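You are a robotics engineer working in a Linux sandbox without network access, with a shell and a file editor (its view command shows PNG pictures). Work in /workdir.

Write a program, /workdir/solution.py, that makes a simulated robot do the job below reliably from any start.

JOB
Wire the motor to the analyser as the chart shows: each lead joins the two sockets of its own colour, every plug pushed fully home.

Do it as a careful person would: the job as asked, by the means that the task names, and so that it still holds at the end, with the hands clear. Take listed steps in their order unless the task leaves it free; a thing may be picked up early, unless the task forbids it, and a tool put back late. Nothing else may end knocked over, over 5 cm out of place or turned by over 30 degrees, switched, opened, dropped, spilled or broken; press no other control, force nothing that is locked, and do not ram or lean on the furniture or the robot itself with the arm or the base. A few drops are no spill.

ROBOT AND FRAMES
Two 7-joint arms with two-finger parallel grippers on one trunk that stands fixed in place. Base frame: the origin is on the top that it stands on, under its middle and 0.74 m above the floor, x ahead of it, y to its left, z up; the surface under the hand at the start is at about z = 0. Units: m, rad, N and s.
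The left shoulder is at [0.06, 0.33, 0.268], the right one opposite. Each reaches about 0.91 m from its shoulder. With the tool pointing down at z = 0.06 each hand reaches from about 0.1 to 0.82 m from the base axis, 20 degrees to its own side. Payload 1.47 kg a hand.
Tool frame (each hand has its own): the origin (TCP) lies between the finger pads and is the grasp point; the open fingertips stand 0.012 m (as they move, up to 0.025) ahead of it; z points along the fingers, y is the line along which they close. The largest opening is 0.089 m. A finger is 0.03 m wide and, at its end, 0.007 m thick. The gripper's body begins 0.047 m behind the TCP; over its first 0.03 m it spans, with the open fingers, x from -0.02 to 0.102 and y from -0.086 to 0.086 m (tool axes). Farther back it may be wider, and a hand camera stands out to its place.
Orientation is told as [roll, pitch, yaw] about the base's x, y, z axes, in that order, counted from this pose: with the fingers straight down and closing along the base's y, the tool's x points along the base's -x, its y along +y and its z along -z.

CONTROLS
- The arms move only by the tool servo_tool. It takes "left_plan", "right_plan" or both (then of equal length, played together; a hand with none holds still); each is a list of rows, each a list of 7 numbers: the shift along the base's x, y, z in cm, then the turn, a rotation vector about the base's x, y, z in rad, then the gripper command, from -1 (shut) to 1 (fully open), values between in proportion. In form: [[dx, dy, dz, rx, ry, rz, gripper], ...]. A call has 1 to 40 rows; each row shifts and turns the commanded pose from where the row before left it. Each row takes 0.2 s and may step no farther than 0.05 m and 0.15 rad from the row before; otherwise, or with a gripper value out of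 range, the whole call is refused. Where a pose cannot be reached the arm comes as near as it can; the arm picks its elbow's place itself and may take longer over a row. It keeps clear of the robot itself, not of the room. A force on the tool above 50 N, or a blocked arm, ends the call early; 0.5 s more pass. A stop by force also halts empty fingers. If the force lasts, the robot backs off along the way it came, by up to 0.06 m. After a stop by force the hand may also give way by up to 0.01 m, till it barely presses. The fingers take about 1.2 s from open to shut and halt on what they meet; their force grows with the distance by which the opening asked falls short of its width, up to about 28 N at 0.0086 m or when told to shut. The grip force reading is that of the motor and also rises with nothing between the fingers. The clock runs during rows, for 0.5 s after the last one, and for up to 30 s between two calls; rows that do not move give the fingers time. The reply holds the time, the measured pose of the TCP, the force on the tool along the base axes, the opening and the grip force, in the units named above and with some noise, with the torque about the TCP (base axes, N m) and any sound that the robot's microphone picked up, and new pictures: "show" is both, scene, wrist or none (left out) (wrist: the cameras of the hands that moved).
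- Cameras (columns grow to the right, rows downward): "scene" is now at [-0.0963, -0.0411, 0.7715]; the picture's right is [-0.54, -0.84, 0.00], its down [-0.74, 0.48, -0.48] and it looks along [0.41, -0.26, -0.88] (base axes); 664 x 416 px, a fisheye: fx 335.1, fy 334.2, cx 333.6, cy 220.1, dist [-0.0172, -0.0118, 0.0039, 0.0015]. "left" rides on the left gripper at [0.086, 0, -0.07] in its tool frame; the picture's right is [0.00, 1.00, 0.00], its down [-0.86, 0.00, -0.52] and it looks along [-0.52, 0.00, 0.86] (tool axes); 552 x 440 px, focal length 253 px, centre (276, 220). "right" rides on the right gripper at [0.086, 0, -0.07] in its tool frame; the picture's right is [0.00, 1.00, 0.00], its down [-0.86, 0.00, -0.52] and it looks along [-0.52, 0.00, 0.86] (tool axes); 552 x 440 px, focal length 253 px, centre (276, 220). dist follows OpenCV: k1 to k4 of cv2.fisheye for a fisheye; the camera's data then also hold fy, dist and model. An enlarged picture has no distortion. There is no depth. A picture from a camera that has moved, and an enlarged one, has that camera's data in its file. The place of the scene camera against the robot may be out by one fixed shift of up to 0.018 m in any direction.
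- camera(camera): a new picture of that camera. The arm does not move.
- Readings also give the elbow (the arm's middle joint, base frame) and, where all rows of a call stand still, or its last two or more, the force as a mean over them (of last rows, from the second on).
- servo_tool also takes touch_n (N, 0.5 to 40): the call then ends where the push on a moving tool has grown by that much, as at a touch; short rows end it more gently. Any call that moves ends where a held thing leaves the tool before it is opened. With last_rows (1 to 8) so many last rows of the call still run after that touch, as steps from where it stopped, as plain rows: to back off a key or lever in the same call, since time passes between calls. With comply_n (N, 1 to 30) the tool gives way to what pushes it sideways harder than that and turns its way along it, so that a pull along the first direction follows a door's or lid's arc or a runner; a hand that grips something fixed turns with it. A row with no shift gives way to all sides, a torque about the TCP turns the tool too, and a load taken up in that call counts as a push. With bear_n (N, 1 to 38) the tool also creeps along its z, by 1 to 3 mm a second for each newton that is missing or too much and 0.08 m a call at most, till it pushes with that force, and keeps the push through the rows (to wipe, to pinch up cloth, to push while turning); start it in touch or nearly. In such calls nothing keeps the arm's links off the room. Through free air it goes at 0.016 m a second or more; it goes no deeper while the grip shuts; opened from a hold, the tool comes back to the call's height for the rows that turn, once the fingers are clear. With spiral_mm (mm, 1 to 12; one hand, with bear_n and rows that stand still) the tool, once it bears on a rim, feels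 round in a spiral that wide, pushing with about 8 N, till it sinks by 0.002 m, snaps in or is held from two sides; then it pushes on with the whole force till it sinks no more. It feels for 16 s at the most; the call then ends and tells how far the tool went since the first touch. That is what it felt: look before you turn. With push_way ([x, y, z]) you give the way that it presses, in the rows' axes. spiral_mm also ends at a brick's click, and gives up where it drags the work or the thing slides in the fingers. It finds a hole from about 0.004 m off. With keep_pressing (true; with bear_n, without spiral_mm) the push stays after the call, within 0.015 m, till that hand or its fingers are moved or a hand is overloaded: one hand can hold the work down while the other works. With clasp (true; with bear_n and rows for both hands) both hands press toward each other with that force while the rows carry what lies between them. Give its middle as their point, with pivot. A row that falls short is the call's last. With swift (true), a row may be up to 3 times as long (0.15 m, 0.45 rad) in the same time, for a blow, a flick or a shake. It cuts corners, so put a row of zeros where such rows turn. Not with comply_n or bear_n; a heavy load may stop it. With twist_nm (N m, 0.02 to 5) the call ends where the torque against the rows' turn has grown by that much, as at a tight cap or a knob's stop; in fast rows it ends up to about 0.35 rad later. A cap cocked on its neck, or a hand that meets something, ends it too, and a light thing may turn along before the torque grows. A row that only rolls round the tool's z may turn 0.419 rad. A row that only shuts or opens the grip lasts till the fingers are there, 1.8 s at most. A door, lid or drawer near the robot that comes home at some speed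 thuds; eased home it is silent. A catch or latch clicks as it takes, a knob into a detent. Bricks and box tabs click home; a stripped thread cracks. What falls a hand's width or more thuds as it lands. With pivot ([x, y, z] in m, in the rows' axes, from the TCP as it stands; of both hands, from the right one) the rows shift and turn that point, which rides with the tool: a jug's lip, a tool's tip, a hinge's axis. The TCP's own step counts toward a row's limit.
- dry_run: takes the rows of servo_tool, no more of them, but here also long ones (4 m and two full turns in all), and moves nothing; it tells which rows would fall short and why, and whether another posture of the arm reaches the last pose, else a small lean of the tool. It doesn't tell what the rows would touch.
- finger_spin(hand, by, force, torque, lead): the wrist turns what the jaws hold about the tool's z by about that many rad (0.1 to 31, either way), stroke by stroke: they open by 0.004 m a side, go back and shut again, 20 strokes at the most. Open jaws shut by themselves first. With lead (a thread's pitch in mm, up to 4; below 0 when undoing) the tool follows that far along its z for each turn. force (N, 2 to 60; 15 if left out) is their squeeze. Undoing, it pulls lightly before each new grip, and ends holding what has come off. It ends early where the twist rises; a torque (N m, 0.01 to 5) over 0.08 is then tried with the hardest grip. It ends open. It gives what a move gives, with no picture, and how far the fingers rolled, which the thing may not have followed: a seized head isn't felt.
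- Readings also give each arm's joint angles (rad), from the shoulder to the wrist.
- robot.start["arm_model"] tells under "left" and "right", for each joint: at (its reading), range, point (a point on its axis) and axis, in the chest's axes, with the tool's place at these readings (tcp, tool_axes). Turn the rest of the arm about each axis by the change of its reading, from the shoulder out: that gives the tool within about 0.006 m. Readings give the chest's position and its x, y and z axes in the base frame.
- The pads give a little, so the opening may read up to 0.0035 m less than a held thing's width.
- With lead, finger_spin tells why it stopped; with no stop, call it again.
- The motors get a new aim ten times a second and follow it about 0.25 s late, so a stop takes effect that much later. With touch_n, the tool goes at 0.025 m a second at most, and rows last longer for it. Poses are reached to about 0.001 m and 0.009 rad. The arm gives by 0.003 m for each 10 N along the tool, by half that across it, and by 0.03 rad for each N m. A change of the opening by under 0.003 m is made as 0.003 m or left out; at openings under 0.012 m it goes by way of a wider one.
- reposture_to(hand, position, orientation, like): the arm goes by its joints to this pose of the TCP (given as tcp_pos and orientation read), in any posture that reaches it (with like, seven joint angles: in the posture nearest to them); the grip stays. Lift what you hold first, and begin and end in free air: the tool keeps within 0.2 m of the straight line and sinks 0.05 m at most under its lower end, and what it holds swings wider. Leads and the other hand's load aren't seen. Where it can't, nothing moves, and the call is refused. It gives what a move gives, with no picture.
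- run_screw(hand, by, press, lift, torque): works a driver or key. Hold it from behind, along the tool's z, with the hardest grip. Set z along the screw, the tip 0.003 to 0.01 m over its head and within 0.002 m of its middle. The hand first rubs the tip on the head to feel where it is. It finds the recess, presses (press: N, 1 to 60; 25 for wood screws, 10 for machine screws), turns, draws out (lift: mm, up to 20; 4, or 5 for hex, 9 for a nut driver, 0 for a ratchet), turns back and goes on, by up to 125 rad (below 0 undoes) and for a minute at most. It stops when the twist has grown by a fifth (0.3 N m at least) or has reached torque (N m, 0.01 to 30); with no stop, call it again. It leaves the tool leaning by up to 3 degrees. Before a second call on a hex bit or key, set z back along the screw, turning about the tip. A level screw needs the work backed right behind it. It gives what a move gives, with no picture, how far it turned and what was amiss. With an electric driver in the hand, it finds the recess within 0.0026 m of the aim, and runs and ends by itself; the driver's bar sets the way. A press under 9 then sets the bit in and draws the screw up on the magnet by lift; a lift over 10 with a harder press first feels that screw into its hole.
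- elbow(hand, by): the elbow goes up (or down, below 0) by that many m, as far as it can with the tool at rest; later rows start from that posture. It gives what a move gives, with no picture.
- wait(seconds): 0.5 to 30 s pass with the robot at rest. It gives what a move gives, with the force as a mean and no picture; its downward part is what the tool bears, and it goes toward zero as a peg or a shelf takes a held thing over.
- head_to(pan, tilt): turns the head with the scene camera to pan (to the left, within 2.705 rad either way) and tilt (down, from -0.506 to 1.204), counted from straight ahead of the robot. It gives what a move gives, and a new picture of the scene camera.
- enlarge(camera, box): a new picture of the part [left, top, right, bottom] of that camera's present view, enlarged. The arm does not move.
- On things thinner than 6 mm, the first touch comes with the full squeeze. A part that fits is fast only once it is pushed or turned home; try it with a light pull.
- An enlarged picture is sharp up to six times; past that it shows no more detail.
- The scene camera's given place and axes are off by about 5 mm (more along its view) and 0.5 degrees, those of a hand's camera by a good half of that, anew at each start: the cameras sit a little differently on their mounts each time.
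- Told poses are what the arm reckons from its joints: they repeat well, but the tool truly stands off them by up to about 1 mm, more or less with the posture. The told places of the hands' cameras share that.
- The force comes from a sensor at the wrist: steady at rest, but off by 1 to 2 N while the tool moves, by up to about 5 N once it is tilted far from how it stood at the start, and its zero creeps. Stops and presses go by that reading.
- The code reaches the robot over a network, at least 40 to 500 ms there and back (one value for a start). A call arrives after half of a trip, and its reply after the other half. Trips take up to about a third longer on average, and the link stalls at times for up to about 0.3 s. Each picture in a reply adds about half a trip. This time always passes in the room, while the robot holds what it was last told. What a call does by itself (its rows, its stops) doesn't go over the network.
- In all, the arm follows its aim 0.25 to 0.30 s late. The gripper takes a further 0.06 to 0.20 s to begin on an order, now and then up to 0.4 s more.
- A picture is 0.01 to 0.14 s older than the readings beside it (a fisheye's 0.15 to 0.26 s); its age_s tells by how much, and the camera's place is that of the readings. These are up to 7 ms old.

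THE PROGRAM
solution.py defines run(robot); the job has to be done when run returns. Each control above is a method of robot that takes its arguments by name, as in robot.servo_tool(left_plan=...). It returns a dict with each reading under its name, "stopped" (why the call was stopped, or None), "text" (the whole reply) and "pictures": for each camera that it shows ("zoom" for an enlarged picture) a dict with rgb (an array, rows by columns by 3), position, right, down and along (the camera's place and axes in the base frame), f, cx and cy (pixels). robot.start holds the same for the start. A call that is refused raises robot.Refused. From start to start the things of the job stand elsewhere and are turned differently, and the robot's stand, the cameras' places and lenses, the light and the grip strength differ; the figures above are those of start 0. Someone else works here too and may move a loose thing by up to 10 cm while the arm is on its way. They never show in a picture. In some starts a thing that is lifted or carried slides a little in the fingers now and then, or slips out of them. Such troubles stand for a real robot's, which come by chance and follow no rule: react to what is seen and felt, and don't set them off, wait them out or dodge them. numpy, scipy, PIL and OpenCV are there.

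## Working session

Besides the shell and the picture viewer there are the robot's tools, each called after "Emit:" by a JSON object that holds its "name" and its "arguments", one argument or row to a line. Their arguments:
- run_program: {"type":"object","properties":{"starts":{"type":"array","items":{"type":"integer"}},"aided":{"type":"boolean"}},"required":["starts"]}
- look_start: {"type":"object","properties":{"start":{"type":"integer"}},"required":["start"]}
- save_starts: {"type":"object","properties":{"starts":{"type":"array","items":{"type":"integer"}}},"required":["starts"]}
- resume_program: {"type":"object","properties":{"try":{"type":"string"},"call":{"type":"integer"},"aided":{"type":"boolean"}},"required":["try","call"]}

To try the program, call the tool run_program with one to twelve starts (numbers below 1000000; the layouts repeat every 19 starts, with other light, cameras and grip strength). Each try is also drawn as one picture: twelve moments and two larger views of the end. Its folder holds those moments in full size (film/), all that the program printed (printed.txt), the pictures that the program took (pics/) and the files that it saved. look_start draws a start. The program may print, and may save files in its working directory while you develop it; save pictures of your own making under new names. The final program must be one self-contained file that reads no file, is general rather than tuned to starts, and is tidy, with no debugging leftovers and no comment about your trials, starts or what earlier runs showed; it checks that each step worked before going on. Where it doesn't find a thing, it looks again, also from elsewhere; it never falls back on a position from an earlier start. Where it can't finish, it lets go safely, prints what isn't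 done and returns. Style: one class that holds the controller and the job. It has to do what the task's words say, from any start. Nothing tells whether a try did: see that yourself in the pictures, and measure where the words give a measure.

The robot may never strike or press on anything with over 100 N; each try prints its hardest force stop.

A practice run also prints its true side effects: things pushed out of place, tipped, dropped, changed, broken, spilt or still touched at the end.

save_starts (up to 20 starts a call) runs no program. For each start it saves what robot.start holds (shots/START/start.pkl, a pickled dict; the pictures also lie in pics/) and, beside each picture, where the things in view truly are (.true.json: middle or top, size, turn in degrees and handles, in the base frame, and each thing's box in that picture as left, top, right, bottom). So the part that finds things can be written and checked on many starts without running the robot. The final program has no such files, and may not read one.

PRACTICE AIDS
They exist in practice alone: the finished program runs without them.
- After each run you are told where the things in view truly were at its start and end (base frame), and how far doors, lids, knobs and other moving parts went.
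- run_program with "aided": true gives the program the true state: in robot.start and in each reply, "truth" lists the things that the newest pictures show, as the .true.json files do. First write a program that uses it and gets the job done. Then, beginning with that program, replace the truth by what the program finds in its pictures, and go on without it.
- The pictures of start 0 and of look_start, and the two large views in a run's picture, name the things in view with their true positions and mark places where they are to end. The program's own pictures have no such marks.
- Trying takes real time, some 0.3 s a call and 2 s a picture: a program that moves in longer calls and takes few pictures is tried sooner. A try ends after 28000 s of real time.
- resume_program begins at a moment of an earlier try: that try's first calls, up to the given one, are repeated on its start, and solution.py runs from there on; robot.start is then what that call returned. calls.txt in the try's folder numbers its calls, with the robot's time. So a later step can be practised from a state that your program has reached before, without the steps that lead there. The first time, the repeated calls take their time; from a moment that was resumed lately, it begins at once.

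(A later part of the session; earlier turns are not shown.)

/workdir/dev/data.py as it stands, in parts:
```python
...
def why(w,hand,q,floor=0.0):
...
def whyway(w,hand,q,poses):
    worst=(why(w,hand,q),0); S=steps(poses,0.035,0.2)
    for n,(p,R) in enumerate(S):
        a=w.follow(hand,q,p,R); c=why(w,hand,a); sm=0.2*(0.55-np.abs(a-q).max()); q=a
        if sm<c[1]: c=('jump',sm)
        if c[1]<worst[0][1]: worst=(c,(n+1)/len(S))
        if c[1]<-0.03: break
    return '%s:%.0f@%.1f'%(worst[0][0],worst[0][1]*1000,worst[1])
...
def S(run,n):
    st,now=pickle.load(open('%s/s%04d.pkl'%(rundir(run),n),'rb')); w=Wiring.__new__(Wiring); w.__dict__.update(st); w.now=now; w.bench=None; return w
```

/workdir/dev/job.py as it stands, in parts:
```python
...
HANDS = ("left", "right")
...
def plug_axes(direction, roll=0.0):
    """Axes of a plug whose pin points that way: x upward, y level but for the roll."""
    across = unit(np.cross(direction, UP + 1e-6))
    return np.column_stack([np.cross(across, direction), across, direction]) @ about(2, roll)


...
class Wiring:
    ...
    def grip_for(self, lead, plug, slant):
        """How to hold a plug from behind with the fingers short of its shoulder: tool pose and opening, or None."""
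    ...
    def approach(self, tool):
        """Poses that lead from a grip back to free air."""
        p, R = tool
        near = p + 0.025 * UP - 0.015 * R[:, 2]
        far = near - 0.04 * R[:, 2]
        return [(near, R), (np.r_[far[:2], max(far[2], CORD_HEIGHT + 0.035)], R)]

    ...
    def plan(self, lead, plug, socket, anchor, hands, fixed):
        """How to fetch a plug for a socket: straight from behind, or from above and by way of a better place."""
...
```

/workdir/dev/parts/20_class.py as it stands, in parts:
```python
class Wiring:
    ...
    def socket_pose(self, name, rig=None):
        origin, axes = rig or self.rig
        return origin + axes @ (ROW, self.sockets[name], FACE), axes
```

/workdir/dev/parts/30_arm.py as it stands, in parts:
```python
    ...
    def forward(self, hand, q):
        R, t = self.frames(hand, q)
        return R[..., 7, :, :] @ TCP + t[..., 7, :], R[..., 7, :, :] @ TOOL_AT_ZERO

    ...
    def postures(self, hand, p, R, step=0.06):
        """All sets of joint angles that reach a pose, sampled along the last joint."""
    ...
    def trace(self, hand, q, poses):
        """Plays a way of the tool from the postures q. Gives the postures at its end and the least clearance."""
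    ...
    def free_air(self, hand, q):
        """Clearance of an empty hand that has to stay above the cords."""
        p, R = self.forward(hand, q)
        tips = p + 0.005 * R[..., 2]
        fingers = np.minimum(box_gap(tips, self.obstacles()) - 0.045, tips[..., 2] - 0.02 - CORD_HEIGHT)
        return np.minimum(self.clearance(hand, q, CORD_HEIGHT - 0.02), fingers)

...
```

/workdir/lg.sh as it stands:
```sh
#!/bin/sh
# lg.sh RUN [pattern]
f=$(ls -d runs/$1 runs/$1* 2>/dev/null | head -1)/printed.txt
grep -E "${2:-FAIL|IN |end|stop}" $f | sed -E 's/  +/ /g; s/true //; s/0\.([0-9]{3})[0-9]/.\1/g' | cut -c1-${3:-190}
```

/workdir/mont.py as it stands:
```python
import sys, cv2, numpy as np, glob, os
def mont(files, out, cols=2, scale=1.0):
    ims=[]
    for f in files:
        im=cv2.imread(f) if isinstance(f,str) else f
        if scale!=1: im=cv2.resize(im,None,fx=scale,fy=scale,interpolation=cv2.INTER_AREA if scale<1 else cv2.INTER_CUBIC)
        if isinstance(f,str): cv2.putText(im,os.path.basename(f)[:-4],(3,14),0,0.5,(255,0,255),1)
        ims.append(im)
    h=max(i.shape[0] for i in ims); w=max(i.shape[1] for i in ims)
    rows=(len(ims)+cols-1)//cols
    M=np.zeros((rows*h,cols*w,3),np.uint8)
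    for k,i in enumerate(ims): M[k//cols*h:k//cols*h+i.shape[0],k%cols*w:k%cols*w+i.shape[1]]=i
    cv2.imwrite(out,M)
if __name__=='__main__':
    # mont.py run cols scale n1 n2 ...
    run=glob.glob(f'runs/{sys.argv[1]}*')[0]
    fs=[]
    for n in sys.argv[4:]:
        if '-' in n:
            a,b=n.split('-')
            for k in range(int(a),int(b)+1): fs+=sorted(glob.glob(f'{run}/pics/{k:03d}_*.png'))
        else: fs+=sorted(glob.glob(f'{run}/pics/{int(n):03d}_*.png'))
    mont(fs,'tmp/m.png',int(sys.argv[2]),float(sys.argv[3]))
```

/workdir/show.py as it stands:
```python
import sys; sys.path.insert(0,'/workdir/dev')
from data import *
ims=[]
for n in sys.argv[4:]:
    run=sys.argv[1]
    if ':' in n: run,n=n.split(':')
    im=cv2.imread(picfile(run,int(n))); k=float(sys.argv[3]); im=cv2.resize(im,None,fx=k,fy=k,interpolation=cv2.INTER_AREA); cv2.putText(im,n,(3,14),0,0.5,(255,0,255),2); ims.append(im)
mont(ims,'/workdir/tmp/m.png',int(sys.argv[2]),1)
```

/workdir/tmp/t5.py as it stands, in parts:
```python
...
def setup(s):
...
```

View /workdir/tmp/m.png

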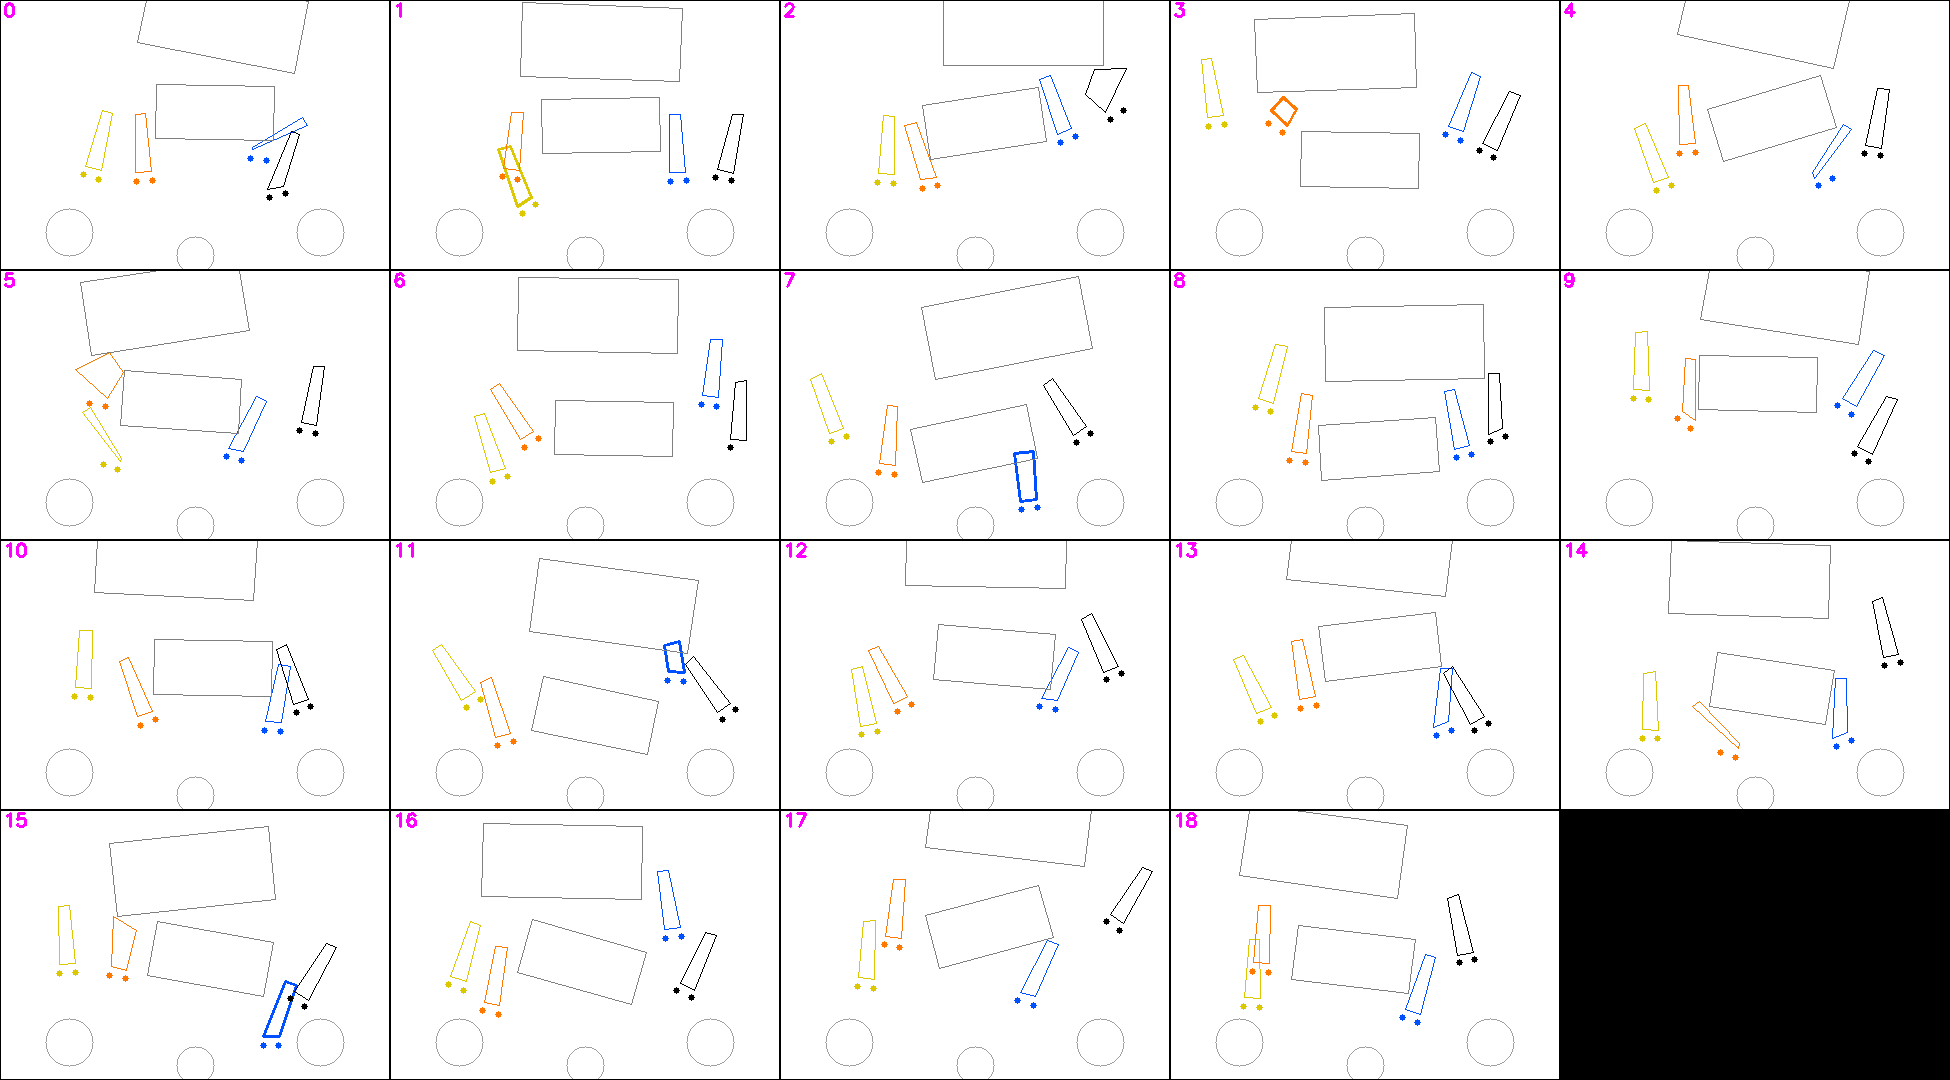

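```bash
cd /workdir; ./lg.sh 022_start0 . | sed -n '/^#91 /,/^#111/p' | cut -c1-150; ./lg.sh 022_start13 . | sed -n '/^#162 /,/^#165/p'| cut -c1-150; cat > tmp/t11.py <<'E'
import sys; sys.path.insert(0,'dev')
from data import *
def P(p,h,t): h,t=np.radians([h,t]); return np.array(p),plug_axes(np.array([np.cos(h)*np.cos(t),np.sin(h)*np.cos(t),-np.sin(t)]))
w=S('022_start13',158); w.loose={}
a=P((.163,-.231,.005),-142,20.1)
r=w.plan('blue',a,('blue','motor'),w.socket_pose(('blue','analyser'))[0],HANDS[::-1],True); print(r.start,why(w,'right',r.start))
for t in (20,12,8):
    g=w.grip_for('blue',P((.164,-.231,.0065),-140,t),r.slant); near,far=w.approach(g.tool); print(t,whyway(w,'right',r.start,[w.forward('right',r.start),far,near,g.tool]))
E
python3 tmp/t11.py; python3 show.py 022_start0 3 0.8 93 98 104 106 108 110
```

```text
#91 t143 stock {'black': 0, 'blue': 1, 'orange': 2, 'yellow': 2} 0.7s
#91 t143 plan ('blue', 'motor') [.252 -.141 .007] h-123 t26.0 r1 | err [-0.1 -1.7 -1.5] yaw232 tilt30 ('left', 90, 11, '[.160 -.130 .006] h-113 t-0.0 
#93 t148 spot [.250 -.138 .007] h-122 t29.5 r8 [0.78 0.66] | err [-1.5 0.5 -0.3] yaw232 tilt30
#96 t152 track [.251 -.138 .007] h-122 t30.0 r9 [0.78] | err [-1.3 0.5 -0.1] yaw232 tilt30
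#98 t156 track [.251 -.138 .008] h-122 t30.7 r8 [0.67] | err [-1.5 0.4 0.1] yaw232 tilt30
#99 t158 gripped w.013 [-19.7 0.0 13.0] b89.3 [ .251 -.138 .031]
#101 t167 carried w.012 [-0.1 0.3 0. ]
#102 t169 touch 4 [ .165 -.118 .030] [-0.1 0.2 0.6]
#105 t173 track [.155 -.119 .006] h-150 t4.3 r-7 [0.16] | err [-1.1 0.8 0.4] yaw209 tilt0
#107 t180 track [.180 -.107 .007] h-154 t27.1 r1 [0.74] | err [-1.8 -0.4 4.9] yaw206 tilt0
#109 t185 track [.179 -.107 .006] h-154 t8.9 r-10 [0.82] | err [-2.1 -0.3 1.2] yaw206 tilt0
#111 t189 track [.179 -.107 .007] h-154 t1.1 r-13 [0.9] | err [-1.4 0.1 0.1] yaw206 tilt0
#162 t261 stock {'black': 2, 'blue': 1, 'orange': 2, 'yellow': 2} 0.9s
#162 t261 plan ('blue', 'motor') [.163 -.231 .005] h-142 t20.1 r-0 | err [-1.1 1.9 1.2] yaw224 tilt11 ('right', 35, 11, None) 0.1s
#164 t267 spot [.164 -.232 .006] h-146 t13.1 r2 [0.88 0.5 ] | err [0.7 0.7 0.4] yaw224 tilt11
#165 t269 FAIL the arm's way is not free ['wire:1281', 'glide:624']
[ 1.7184 -0.6185 -0.908   2.4945 -0.2537  1.6665 -2.6938] ('q7', np.float64(0.04808688156006083))
20 q7:10@1.0
12 q7:-32@0.7
8 q7:-31@0.6Traceback (most recent call last):
  File "/workdir/show.py", line 7, in <module>
    im=cv2.imread(picfile(run,int(n))); k=float(sys.argv[3]); im=cv2.resize(im,None,fx=k,fy=k,interpolation=cv2.INTER_AREA); cv2.putText(im,n,(3,14),0,0.5,(255,0,255),2); ims.append(im)
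                  ~~~~~~~^^^^^^^^^^^^
  File "/workdir/dev/data.py", line 53, in picfile
    return dict(zip(calls[::-1],fs[::-1]))[n]
           ~~~~~~~~~~~~~~~~~~~~~~~~~~~~~~~^^^
KeyError: 104
```

View /workdir/tmp/m.png

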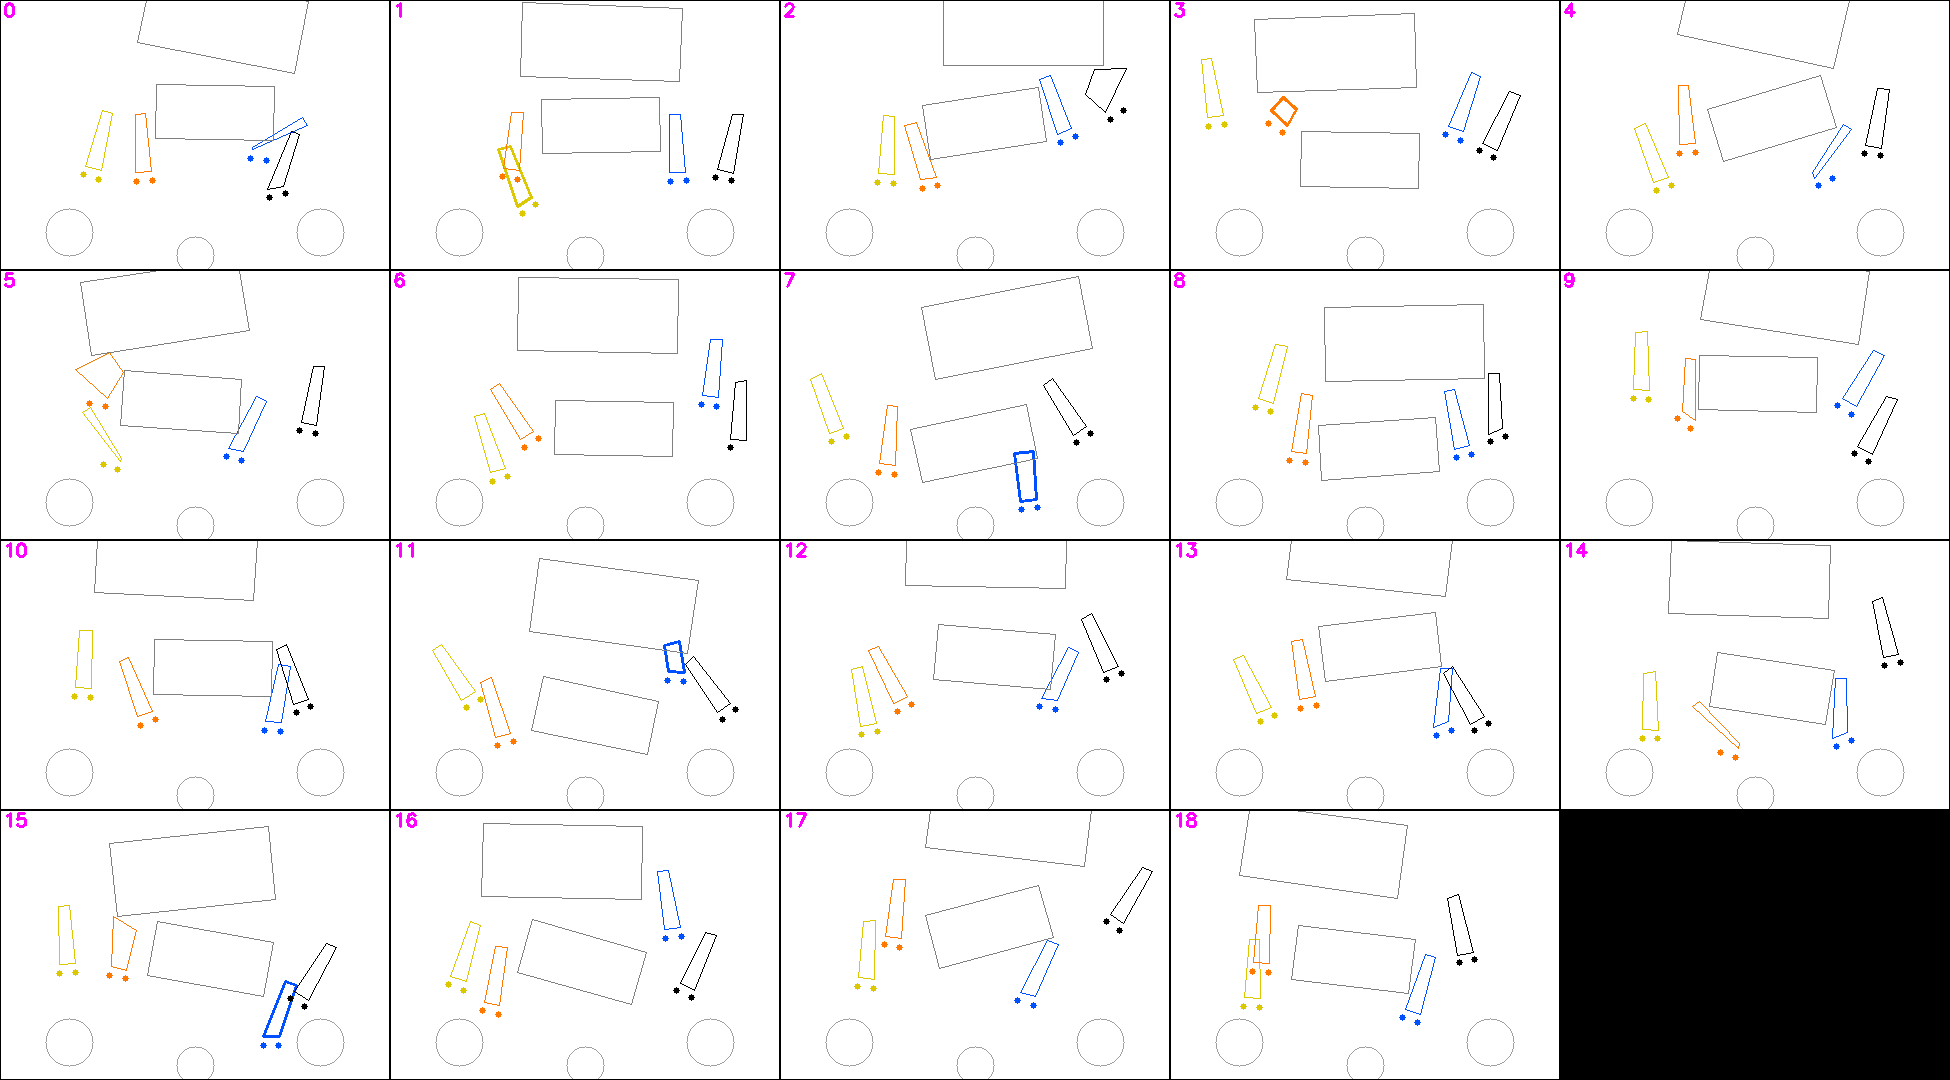

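```bash
cd /workdir; cat > tmp/t12.py <<'E'
exec(open('tmp/t5.py').read().split("if __name__")[0])
from collections import Counter
def P(p,h,t=0): return np.array(p),plug_axes(np.array([np.cos(h)*np.cos(t),np.sin(h)*np.cos(t),-np.sin(t)]))
def reason(w,lead,plug):
    out=[]
    for sl in STEEP:
        g=w.grip_for(lead,plug,sl)
        if not g: out.append('nogrip'); continue
        best=None
        for h in HANDS:
            Q=w.postures(h,*g.tool,step=0.12)
            if not len(Q): continue
            st,sp=w.trace(h,Q,[g.tool,*w.approach(g.tool)]); fa=w.free_air(h,st); m=np.minimum(sp,fa); k=m.argmax()
            if best is None or m[k]>best[0]: best=(m[k],h[0]+':'+(whyway(w,h,Q[k],[g.tool,*w.approach(g.tool)]) if sp[k]<=fa[k] else 'air%.0f'%(fa[k]*1000)))
        out.append(best[1] if best else 'noik')
    return out
def world(s):
    w=setup(s); w.bench=None; w.table=box((-0.1,-0.40,-1),(0.7,0.53,1)); return w
if __name__=='__main__':
  for s in map(int,sys.argv[1:]):
    w=world(s); out=[]
    for lead in LEADS:
        Ps=sorted(w.loose.get(lead,[]),key=lambda p:abs(p[0][1]-w.rig[0][1]))
        side=1 if Ps[0][0][1]>w.rig[0][1] else -1; B=('motor','analyser')[::side]; o=''
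        for k,plug in enumerate(Ps):
            t=time.time(); r=w.plan(lead,plug,(lead,B[0]),Ps[-1-k][0],HANDS[::side],False)
            o+=' %s%s%.0f'%(r.hand[0],'S' if r.stage else 'D',r.room*1000) if r else ' ---%s%s'%(plug[0][:2].round(2),reason(w,lead,plug))
        out.append(lead[:3]+o)
    print(s,' | '.join(out),flush=True)
E
time (python3 tmp/t12.py 0 1 2 3 4 5 6 7 8 9 > tmp/a.txt & python3 tmp/t12.py 10 11 12 13 14 15 16 17 18 > tmp/b.txt; wait); cat tmp/a.txt tmp/b.txt
```

```text
0 bla rD12 rD12 | blu rS10 rS10 | ora lS6 rD12 | yel lS8 lD12
1 bla rD12 rD12 | blu rS10 rD12 | ora lD8 lD12 | yel lD12 rD9
2 bla rS10 rS8 | blu rS8 rS10 | ora lS8 lS10 | yel lD12 lD12
3 bla rD12 rD12 | blu rD12 rD12 | ora lS3 rS6 | yel lS4 lD12
4 bla rD12 rD12 | blu lS8 lS10 | ora lS10 lD12 | yel lD12 lD12
5 bla rD12 rD12 | blu rS7 rS9 | ora lS3 rS10 | yel rS1 lS2
6 bla rD12 | blu rD12 rD7 | ora lD12 lD12 | yel lD7 lD9
7 bla rD12 rD12 | blu ---[ 0.03 -0.12]['r:post7:8@0.0', 'r:post7:10@0.3', 'r:post7:10@0.0'] ---[ 0.04 -0.17]['r:post6:-2@0.0', 'r:air10', 'r:air10'] | ora lS7 rD12 | yel lS10 lS10
8 bla rS10 rS10 | blu rS4 rS3 | ora ---[0.16 0.16]['l:rig7:-1@0.0', 'r:rig7:-4@0.0', 'l:rig7:2@0.0'] lS10 | yel lS10 lD12
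9 bla rD12 rD12 | blu rD10 rD12 | ora lS8 lS10 | yel lD9 lD12
10 bla rS8 rD12 | blu rS8 rD7 | ora lS9 lD9 | yel lS10 lD12
11 bla rS10 rS10 | blu rS8 rS10 | ora lD9 lD12 | yel lD12 lD12
12 bla rD12 rD12 | blu rS10 rS8 | ora lD12 lD12 | yel lS10 lD12
13 bla rD12 rD12 | blu rD11 rD12 | ora lS8 lD7 | yel lD12 lD12
14 bla rD12 rD12 | blu rS10 ---[ 0.13 -0.26]['r:air-159', 'r:self:-13@0.0', 'l:air-156'] | ora lS10 lS10 | yel ---[0.14 0.26]['l:self:-14@1.0', 'l:self:0@0.0', 'r:air-156'] lD9
15 bla rD12 rD12 | blu rD2 ---[ 0.04 -0.22]['r:self:-22@0.7', 'r:self:-20@0.0', 'r:self:-16@0.0'] | ora lS7 lS8 | yel lS10 lD12
16 bla rD12 rD12 | blu rS10 rS10 | ora ---[0.12 0.23]['l:self:-0@1.0', 'l:air10', 'l:self:-23@0.5'] rD12 | yel lS7 lD7
17 bla rD12 rD12 | blu rD12 rD12 | ora lS9 lD12 | yel lS10 lD10
18 bla rD12 rD12 | blu rS6 rS10 | ora lS7 lD6 | yel lD0 lD12
real	0m38.782s
user	1m1.373s
sys	0m0.165s
```

```bash
cd /workdir/dev; ls -la . parts; cat parts/00_head.py parts/05_things.py parts/10_geometry.py
```

```text
.:
total 120
drwxr-xr-x 4 agent agent  4096 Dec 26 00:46 .
drwxr-xr-x 8 agent agent  4096 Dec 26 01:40 ..
drwxr-xr-x 2 agent agent  4096 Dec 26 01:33 __pycache__
-rw-r--r-- 1 agent agent  3632 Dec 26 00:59 data.py
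-rw-r--r-- 1 agent agent  5585 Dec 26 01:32 devrun.py
-rw-r--r-- 1 agent agent 69193 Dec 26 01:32 job.py
-rw-r--r-- 1 agent agent  6447 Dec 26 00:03 kin.py
-rw-r--r-- 1 agent agent  1551 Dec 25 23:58 kin0.py
-rw-r--r-- 1 agent agent  2064 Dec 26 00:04 lib0.py
-rw-r--r-- 1 agent agent  3035 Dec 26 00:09 lib1.py
drwxr-xr-x 2 agent agent  4096 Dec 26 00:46 parts
-rw-r--r-- 1 agent agent  1051 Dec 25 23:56 vis0.py

parts:
total 108
drwxr-xr-x 2 agent agent  4096 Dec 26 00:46 .
drwxr-xr-x 4 agent agent  4096 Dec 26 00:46 ..
-rw-r--r-- 1 agent agent  2916 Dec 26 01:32 00_head.py
-rw-r--r-- 1 agent agent  1587 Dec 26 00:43 05_things.py
-rw-r--r-- 1 agent agent  2316 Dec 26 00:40 10_geometry.py
-rw-r--r-- 1 agent agent  1135 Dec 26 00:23 12_views.py
-rw-r--r-- 1 agent agent 10088 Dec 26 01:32 14_vision.py
-rw-r--r-- 1 agent agent  2503 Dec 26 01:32 16_plugs.py
-rw-r--r-- 1 agent agent  1001 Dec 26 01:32 20_class.py
-rw-r--r-- 1 agent agent 11183 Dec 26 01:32 30_arm.py
-rw-r--r-- 1 agent agent  1815 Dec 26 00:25 40_look.py
-rw-r--r-- 1 agent agent  6422 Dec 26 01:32 45_survey.py
-rw-r--r-- 1 agent agent  5230 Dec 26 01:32 50_find.py
-rw-r--r-- 1 agent agent  8921 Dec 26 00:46 55_plan.py
-rw-r--r-- 1 agent agent  9414 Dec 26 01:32 60_handle.py
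-rw-r--r-- 1 agent agent  4662 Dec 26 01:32 70_job.py
"""Wires the motor to the analyser: every lead into the two sockets of its colour."""
from itertools import permutations
from types import SimpleNamespace

import cv2
import numpy as np
from scipy.spatial.transform import Rotation

HANDS = ("left", "right")
UP = np.array([0.0, 0.0, 1.0])
STILL = np.zeros(6)

# How hard the arm holds the tool against a push from below and from the side (N/m).
STIFFNESS, SIDE_STIFFNESS = 2700, 8000

# The arm at zero angles, from its shoulder.
MIRROR = {"left": -1.0, "right": 1.0}
ELBOW = np.array([0.0525, 0.0, 0.293])
WRIST = np.array([-0.025, 0.0, 0.6355])
TCP = np.array([-0.101, 0.0, 0.8823])
JOINT_POINTS = np.array([[0, 0, 0], [0, 0, 0], [0, 0, 0], ELBOW, WRIST, WRIST, TCP])
TOOL_AT_ZERO = np.diag([-1.0, -1.0, 1.0])
TOOL_DOWN = np.diag([-1.0, 1.0, -1.0])
PARKED = np.array([0.5, -0.2, -0.45, 1.7, -0.1, 1.65, -1.5])

# Balls that fill the links (link, x, y, z, radius) and the gripper's body (tool x, y, z, radius).
LINK_BALLS = np.array([
    [0, 0, 0, -0.245, 0.065], [0, 0, 0, -0.19, 0.052], [0, 0, 0, -0.14, 0.052],
    [1, 0, 0, -0.08, 0.054], [1, 0, 0, 0, 0.056], [1, 0, 0.05, 0, 0.052],
    [2, 0, 0.09, 0, 0.055], [2, 0, 0.09, 0.06, 0.052], [2, 0, 0.085, 0.125, 0.055],
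    [2, 0, 0.01, 0.135, 0.054], [2, 0, 0, 0.19, 0.05],
    [3, 0.015, 0, 0.24, 0.052], [3, 0.0525, 0, 0.293, 0.054],
    [4, 0.0525, -0.075, 0.293, 0.052], [4, 0.015, -0.075, 0.345, 0.05],
    [4, -0.025, -0.07, 0.395, 0.052], [4, -0.025, -0.01, 0.41, 0.048],
    [5, -0.025, 0, 0.47, 0.044], [5, -0.025, -0.01, 0.52, 0.046],
    [5, -0.025, -0.045, 0.575, 0.04], [5, -0.025, -0.055, 0.6355, 0.044],
    [6, -0.025, 0, 0.6355, 0.046], [6, -0.101, 0, 0.62, 0.046],
    [6, -0.09, 0, 0.665, 0.048], [6, -0.101, 0, 0.71, 0.043]])
HAND_BALLS = np.array([
    [0, 0.018, -0.135, 0.039], [0, -0.018, -0.135, 0.039], [0, 0.022, -0.1, 0.036], [0, -0.022, -0.1, 0.036],
    [0, 0.024, -0.068, 0.033], [0, -0.024, -0.068, 0.033], [0, 0.05, -0.165, 0.012], [0, -0.05, -0.165, 0.012],
    [-0.046, 0, -0.095, 0.018], [-0.046, 0, -0.11, 0.018], [0.093, 0, -0.082, 0.021], [0.06, 0, -0.105, 0.014],
    [0, 0.055, -0.045, 0.014], [0, -0.055, -0.045, 0.014], [0, 0.03, -0.028, 0.016], [0, -0.03, -0.028, 0.016]])
BALL_LINK = np.r_[LINK_BALLS[:, 0].astype(int), np.full(len(HAND_BALLS), 7)]
BALL_RADIUS = np.r_[LINK_BALLS[:, 4], HAND_BALLS[:, 3]]
BALL_MARGIN = np.where(BALL_LINK < 7, 0.02, 0.006)
SELF_PAIRS = np.nonzero((BALL_LINK[:, None] <= 2) & (BALL_LINK[None, :] >= 5))

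# The gripper: the middles of the pads' round tip corners, and balls that fill a finger (y from its pad).
FULL_WIDTH = 0.0888
PAD_CORNERS = np.array([[-0.011, 0.0, 0.021], [0.011, 0.0, 0.021]])
FINGER_BALLS = np.array([[x, 0.0045, z, 0.0045] for x in (-0.011, 0, 0.011) for z in (0.021, 0.012, 0.002, -0.01)]
                        + [[0, 0.008, z, 0.009] for z in (0.003, -0.008)])
CAMERA_PLACE = np.array([0.086, 0.0, -0.07])

# The camera post between the arms, and the height below which cords may arch.
POST_BOXES = [((-0.05, -0.05, 0), (0.045, 0.05, 0.05)), ((-0.1, -0.035, 0.05), (0.068, 0.035, 0.115)),
              ((-0.16, -0.035, 0.1), (0.02, 0.035, 0.9))]
CORD_HEIGHT = 0.16

# The rig, from the middle of its foot: x away from the row of sockets, y toward the motor.
FACE = 0.044
ROW = -0.037
ROUND_SOCKETS = {"motor": (0.125, 0.095, 0.065), "analyser": (-0.064, -0.094, -0.124)}
FLAT_SOCKETS = {"motor": 0.0325, "analyser": -0.032}
RIG_BOXES = [((-0.072, -0.155, 0), (0.072, 0.155, 0.008)), ((-0.063, -0.146, 0), (0.06, 0.146, FACE)),
             ((0.005, 0.05, 0), (0.06, 0.15, 0.053))]

# The chart: half its width, the length of its board, and how far that leans back.
CHART_HALF, CHART_LENGTH, CHART_LEAN = 0.21, 0.283, 0.36

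# Hue of each paint in degrees: where it starts, is sure, stops being sure and ends.
HUES = {"blue": (190, 203, 240, 255), "yellow": (37, 43, 64, 74), "orange": (4, 10, 33, 39),
        "gold": (15, 28, 62, 80), "green": (85, 105, 170, 185)}
PHASES = ("blue", "yellow", "orange")

LEADS = ("black", "blue", "orange", "yellow")
PIN = {"black": 0.009, "blue": 0.014, "yellow": 0.014, "orange": 0.014}

# How far edges are looked for, step by step, from a rough and from a good guess.
ROUGH = (0.008, 0.006, 0.005, 0.004, 0.003, 0.002, 0.0012)
NEAR = (0.004, 0.003, 0.002, 0.0012, 0.0008)

# Angles between the fingers and the pin, for putting a plug in and for moving it to a better place.
SLANTS = np.radians([35, 43, 28])
STEEP = np.radians([90, 70, 105])
AMPLE = 0.006

def unit(v):
    v = np.asarray(v, float)
    return v / np.maximum(np.linalg.norm(v, axis=-1, keepdims=True), 1e-12)


def about(axis, angle):
    """Rotation matrices about the x, y or z axis (0, 1, 2), for any array of angles."""
    angle = np.asarray(angle, float)
    out = np.zeros(angle.shape + (3, 3))
    i, j = (axis + 1) % 3, (axis + 2) % 3
    out[..., axis, axis] = 1
    out[..., i, i] = out[..., j, j] = np.cos(angle)
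    out[..., j, i] = np.sin(angle)
    out[..., i, j] = -out[..., j, i]
    return out


def apply(R, v):
    return (R @ np.asarray(v, float)[..., None])[..., 0]


def turned(vector):
    return Rotation.from_rotvec(vector).as_matrix()


def turn_between(a, b):
    return Rotation.from_matrix(b @ a.T).as_rotvec()


def joined(outer, inner):
    """The pose `inner`, given in the axes of the pose `outer`, in those that `outer` is given in."""
    return outer[0] + outer[1] @ inner[0], outer[1] @ inner[1]


def inverse(pose):
    return -pose[1].T @ pose[0], pose[1].T


def raised(pose, height):
    return pose[0] + height * UP, pose[1]


def wrapped(angle):
    return (angle + np.pi) % (2 * np.pi) - np.pi


def heading(v):
    return np.arctan2(v[1], v[0])


def tool_axes(yaw, lean):
    """Fingers leaning toward the camera's side, which faces the robot at yaw 0."""
    return about(2, yaw) @ about(1, lean) @ TOOL_DOWN


def box(low, high, origin=(0, 0, 0), axes=np.eye(3)):
    low, high = np.array(low, float), np.array(high, float)
    return origin + axes @ (low + high) / 2, axes, (high - low) / 2


def box_gap(points, boxes):
    """Signed distance from each point to the nearest box."""
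    gap = np.full(points.shape[:-1], np.inf)
    for centre, axes, half in boxes:
        out = np.abs((points - centre) @ axes) - half
        gap = np.minimum(gap, np.sqrt((np.maximum(out, 0) ** 2).sum(-1)) + np.minimum(out.max(-1), 0))
    return gap


def steps(poses, shift, turn):
    """The straight way through the poses in short steps, without the first pose."""
    out = []
    for (p0, R0), (p1, R1) in zip(poses, poses[1:]):
        w = turn_between(R0, R1)
        n = int(np.ceil(max(np.linalg.norm(p1 - p0) / shift, np.linalg.norm(w) / turn, 1e-6)))
        out += [(p0 + (p1 - p0) * t, turned(w * t) @ R0) for t in np.arange(1, n + 1) / n]
    return out
```

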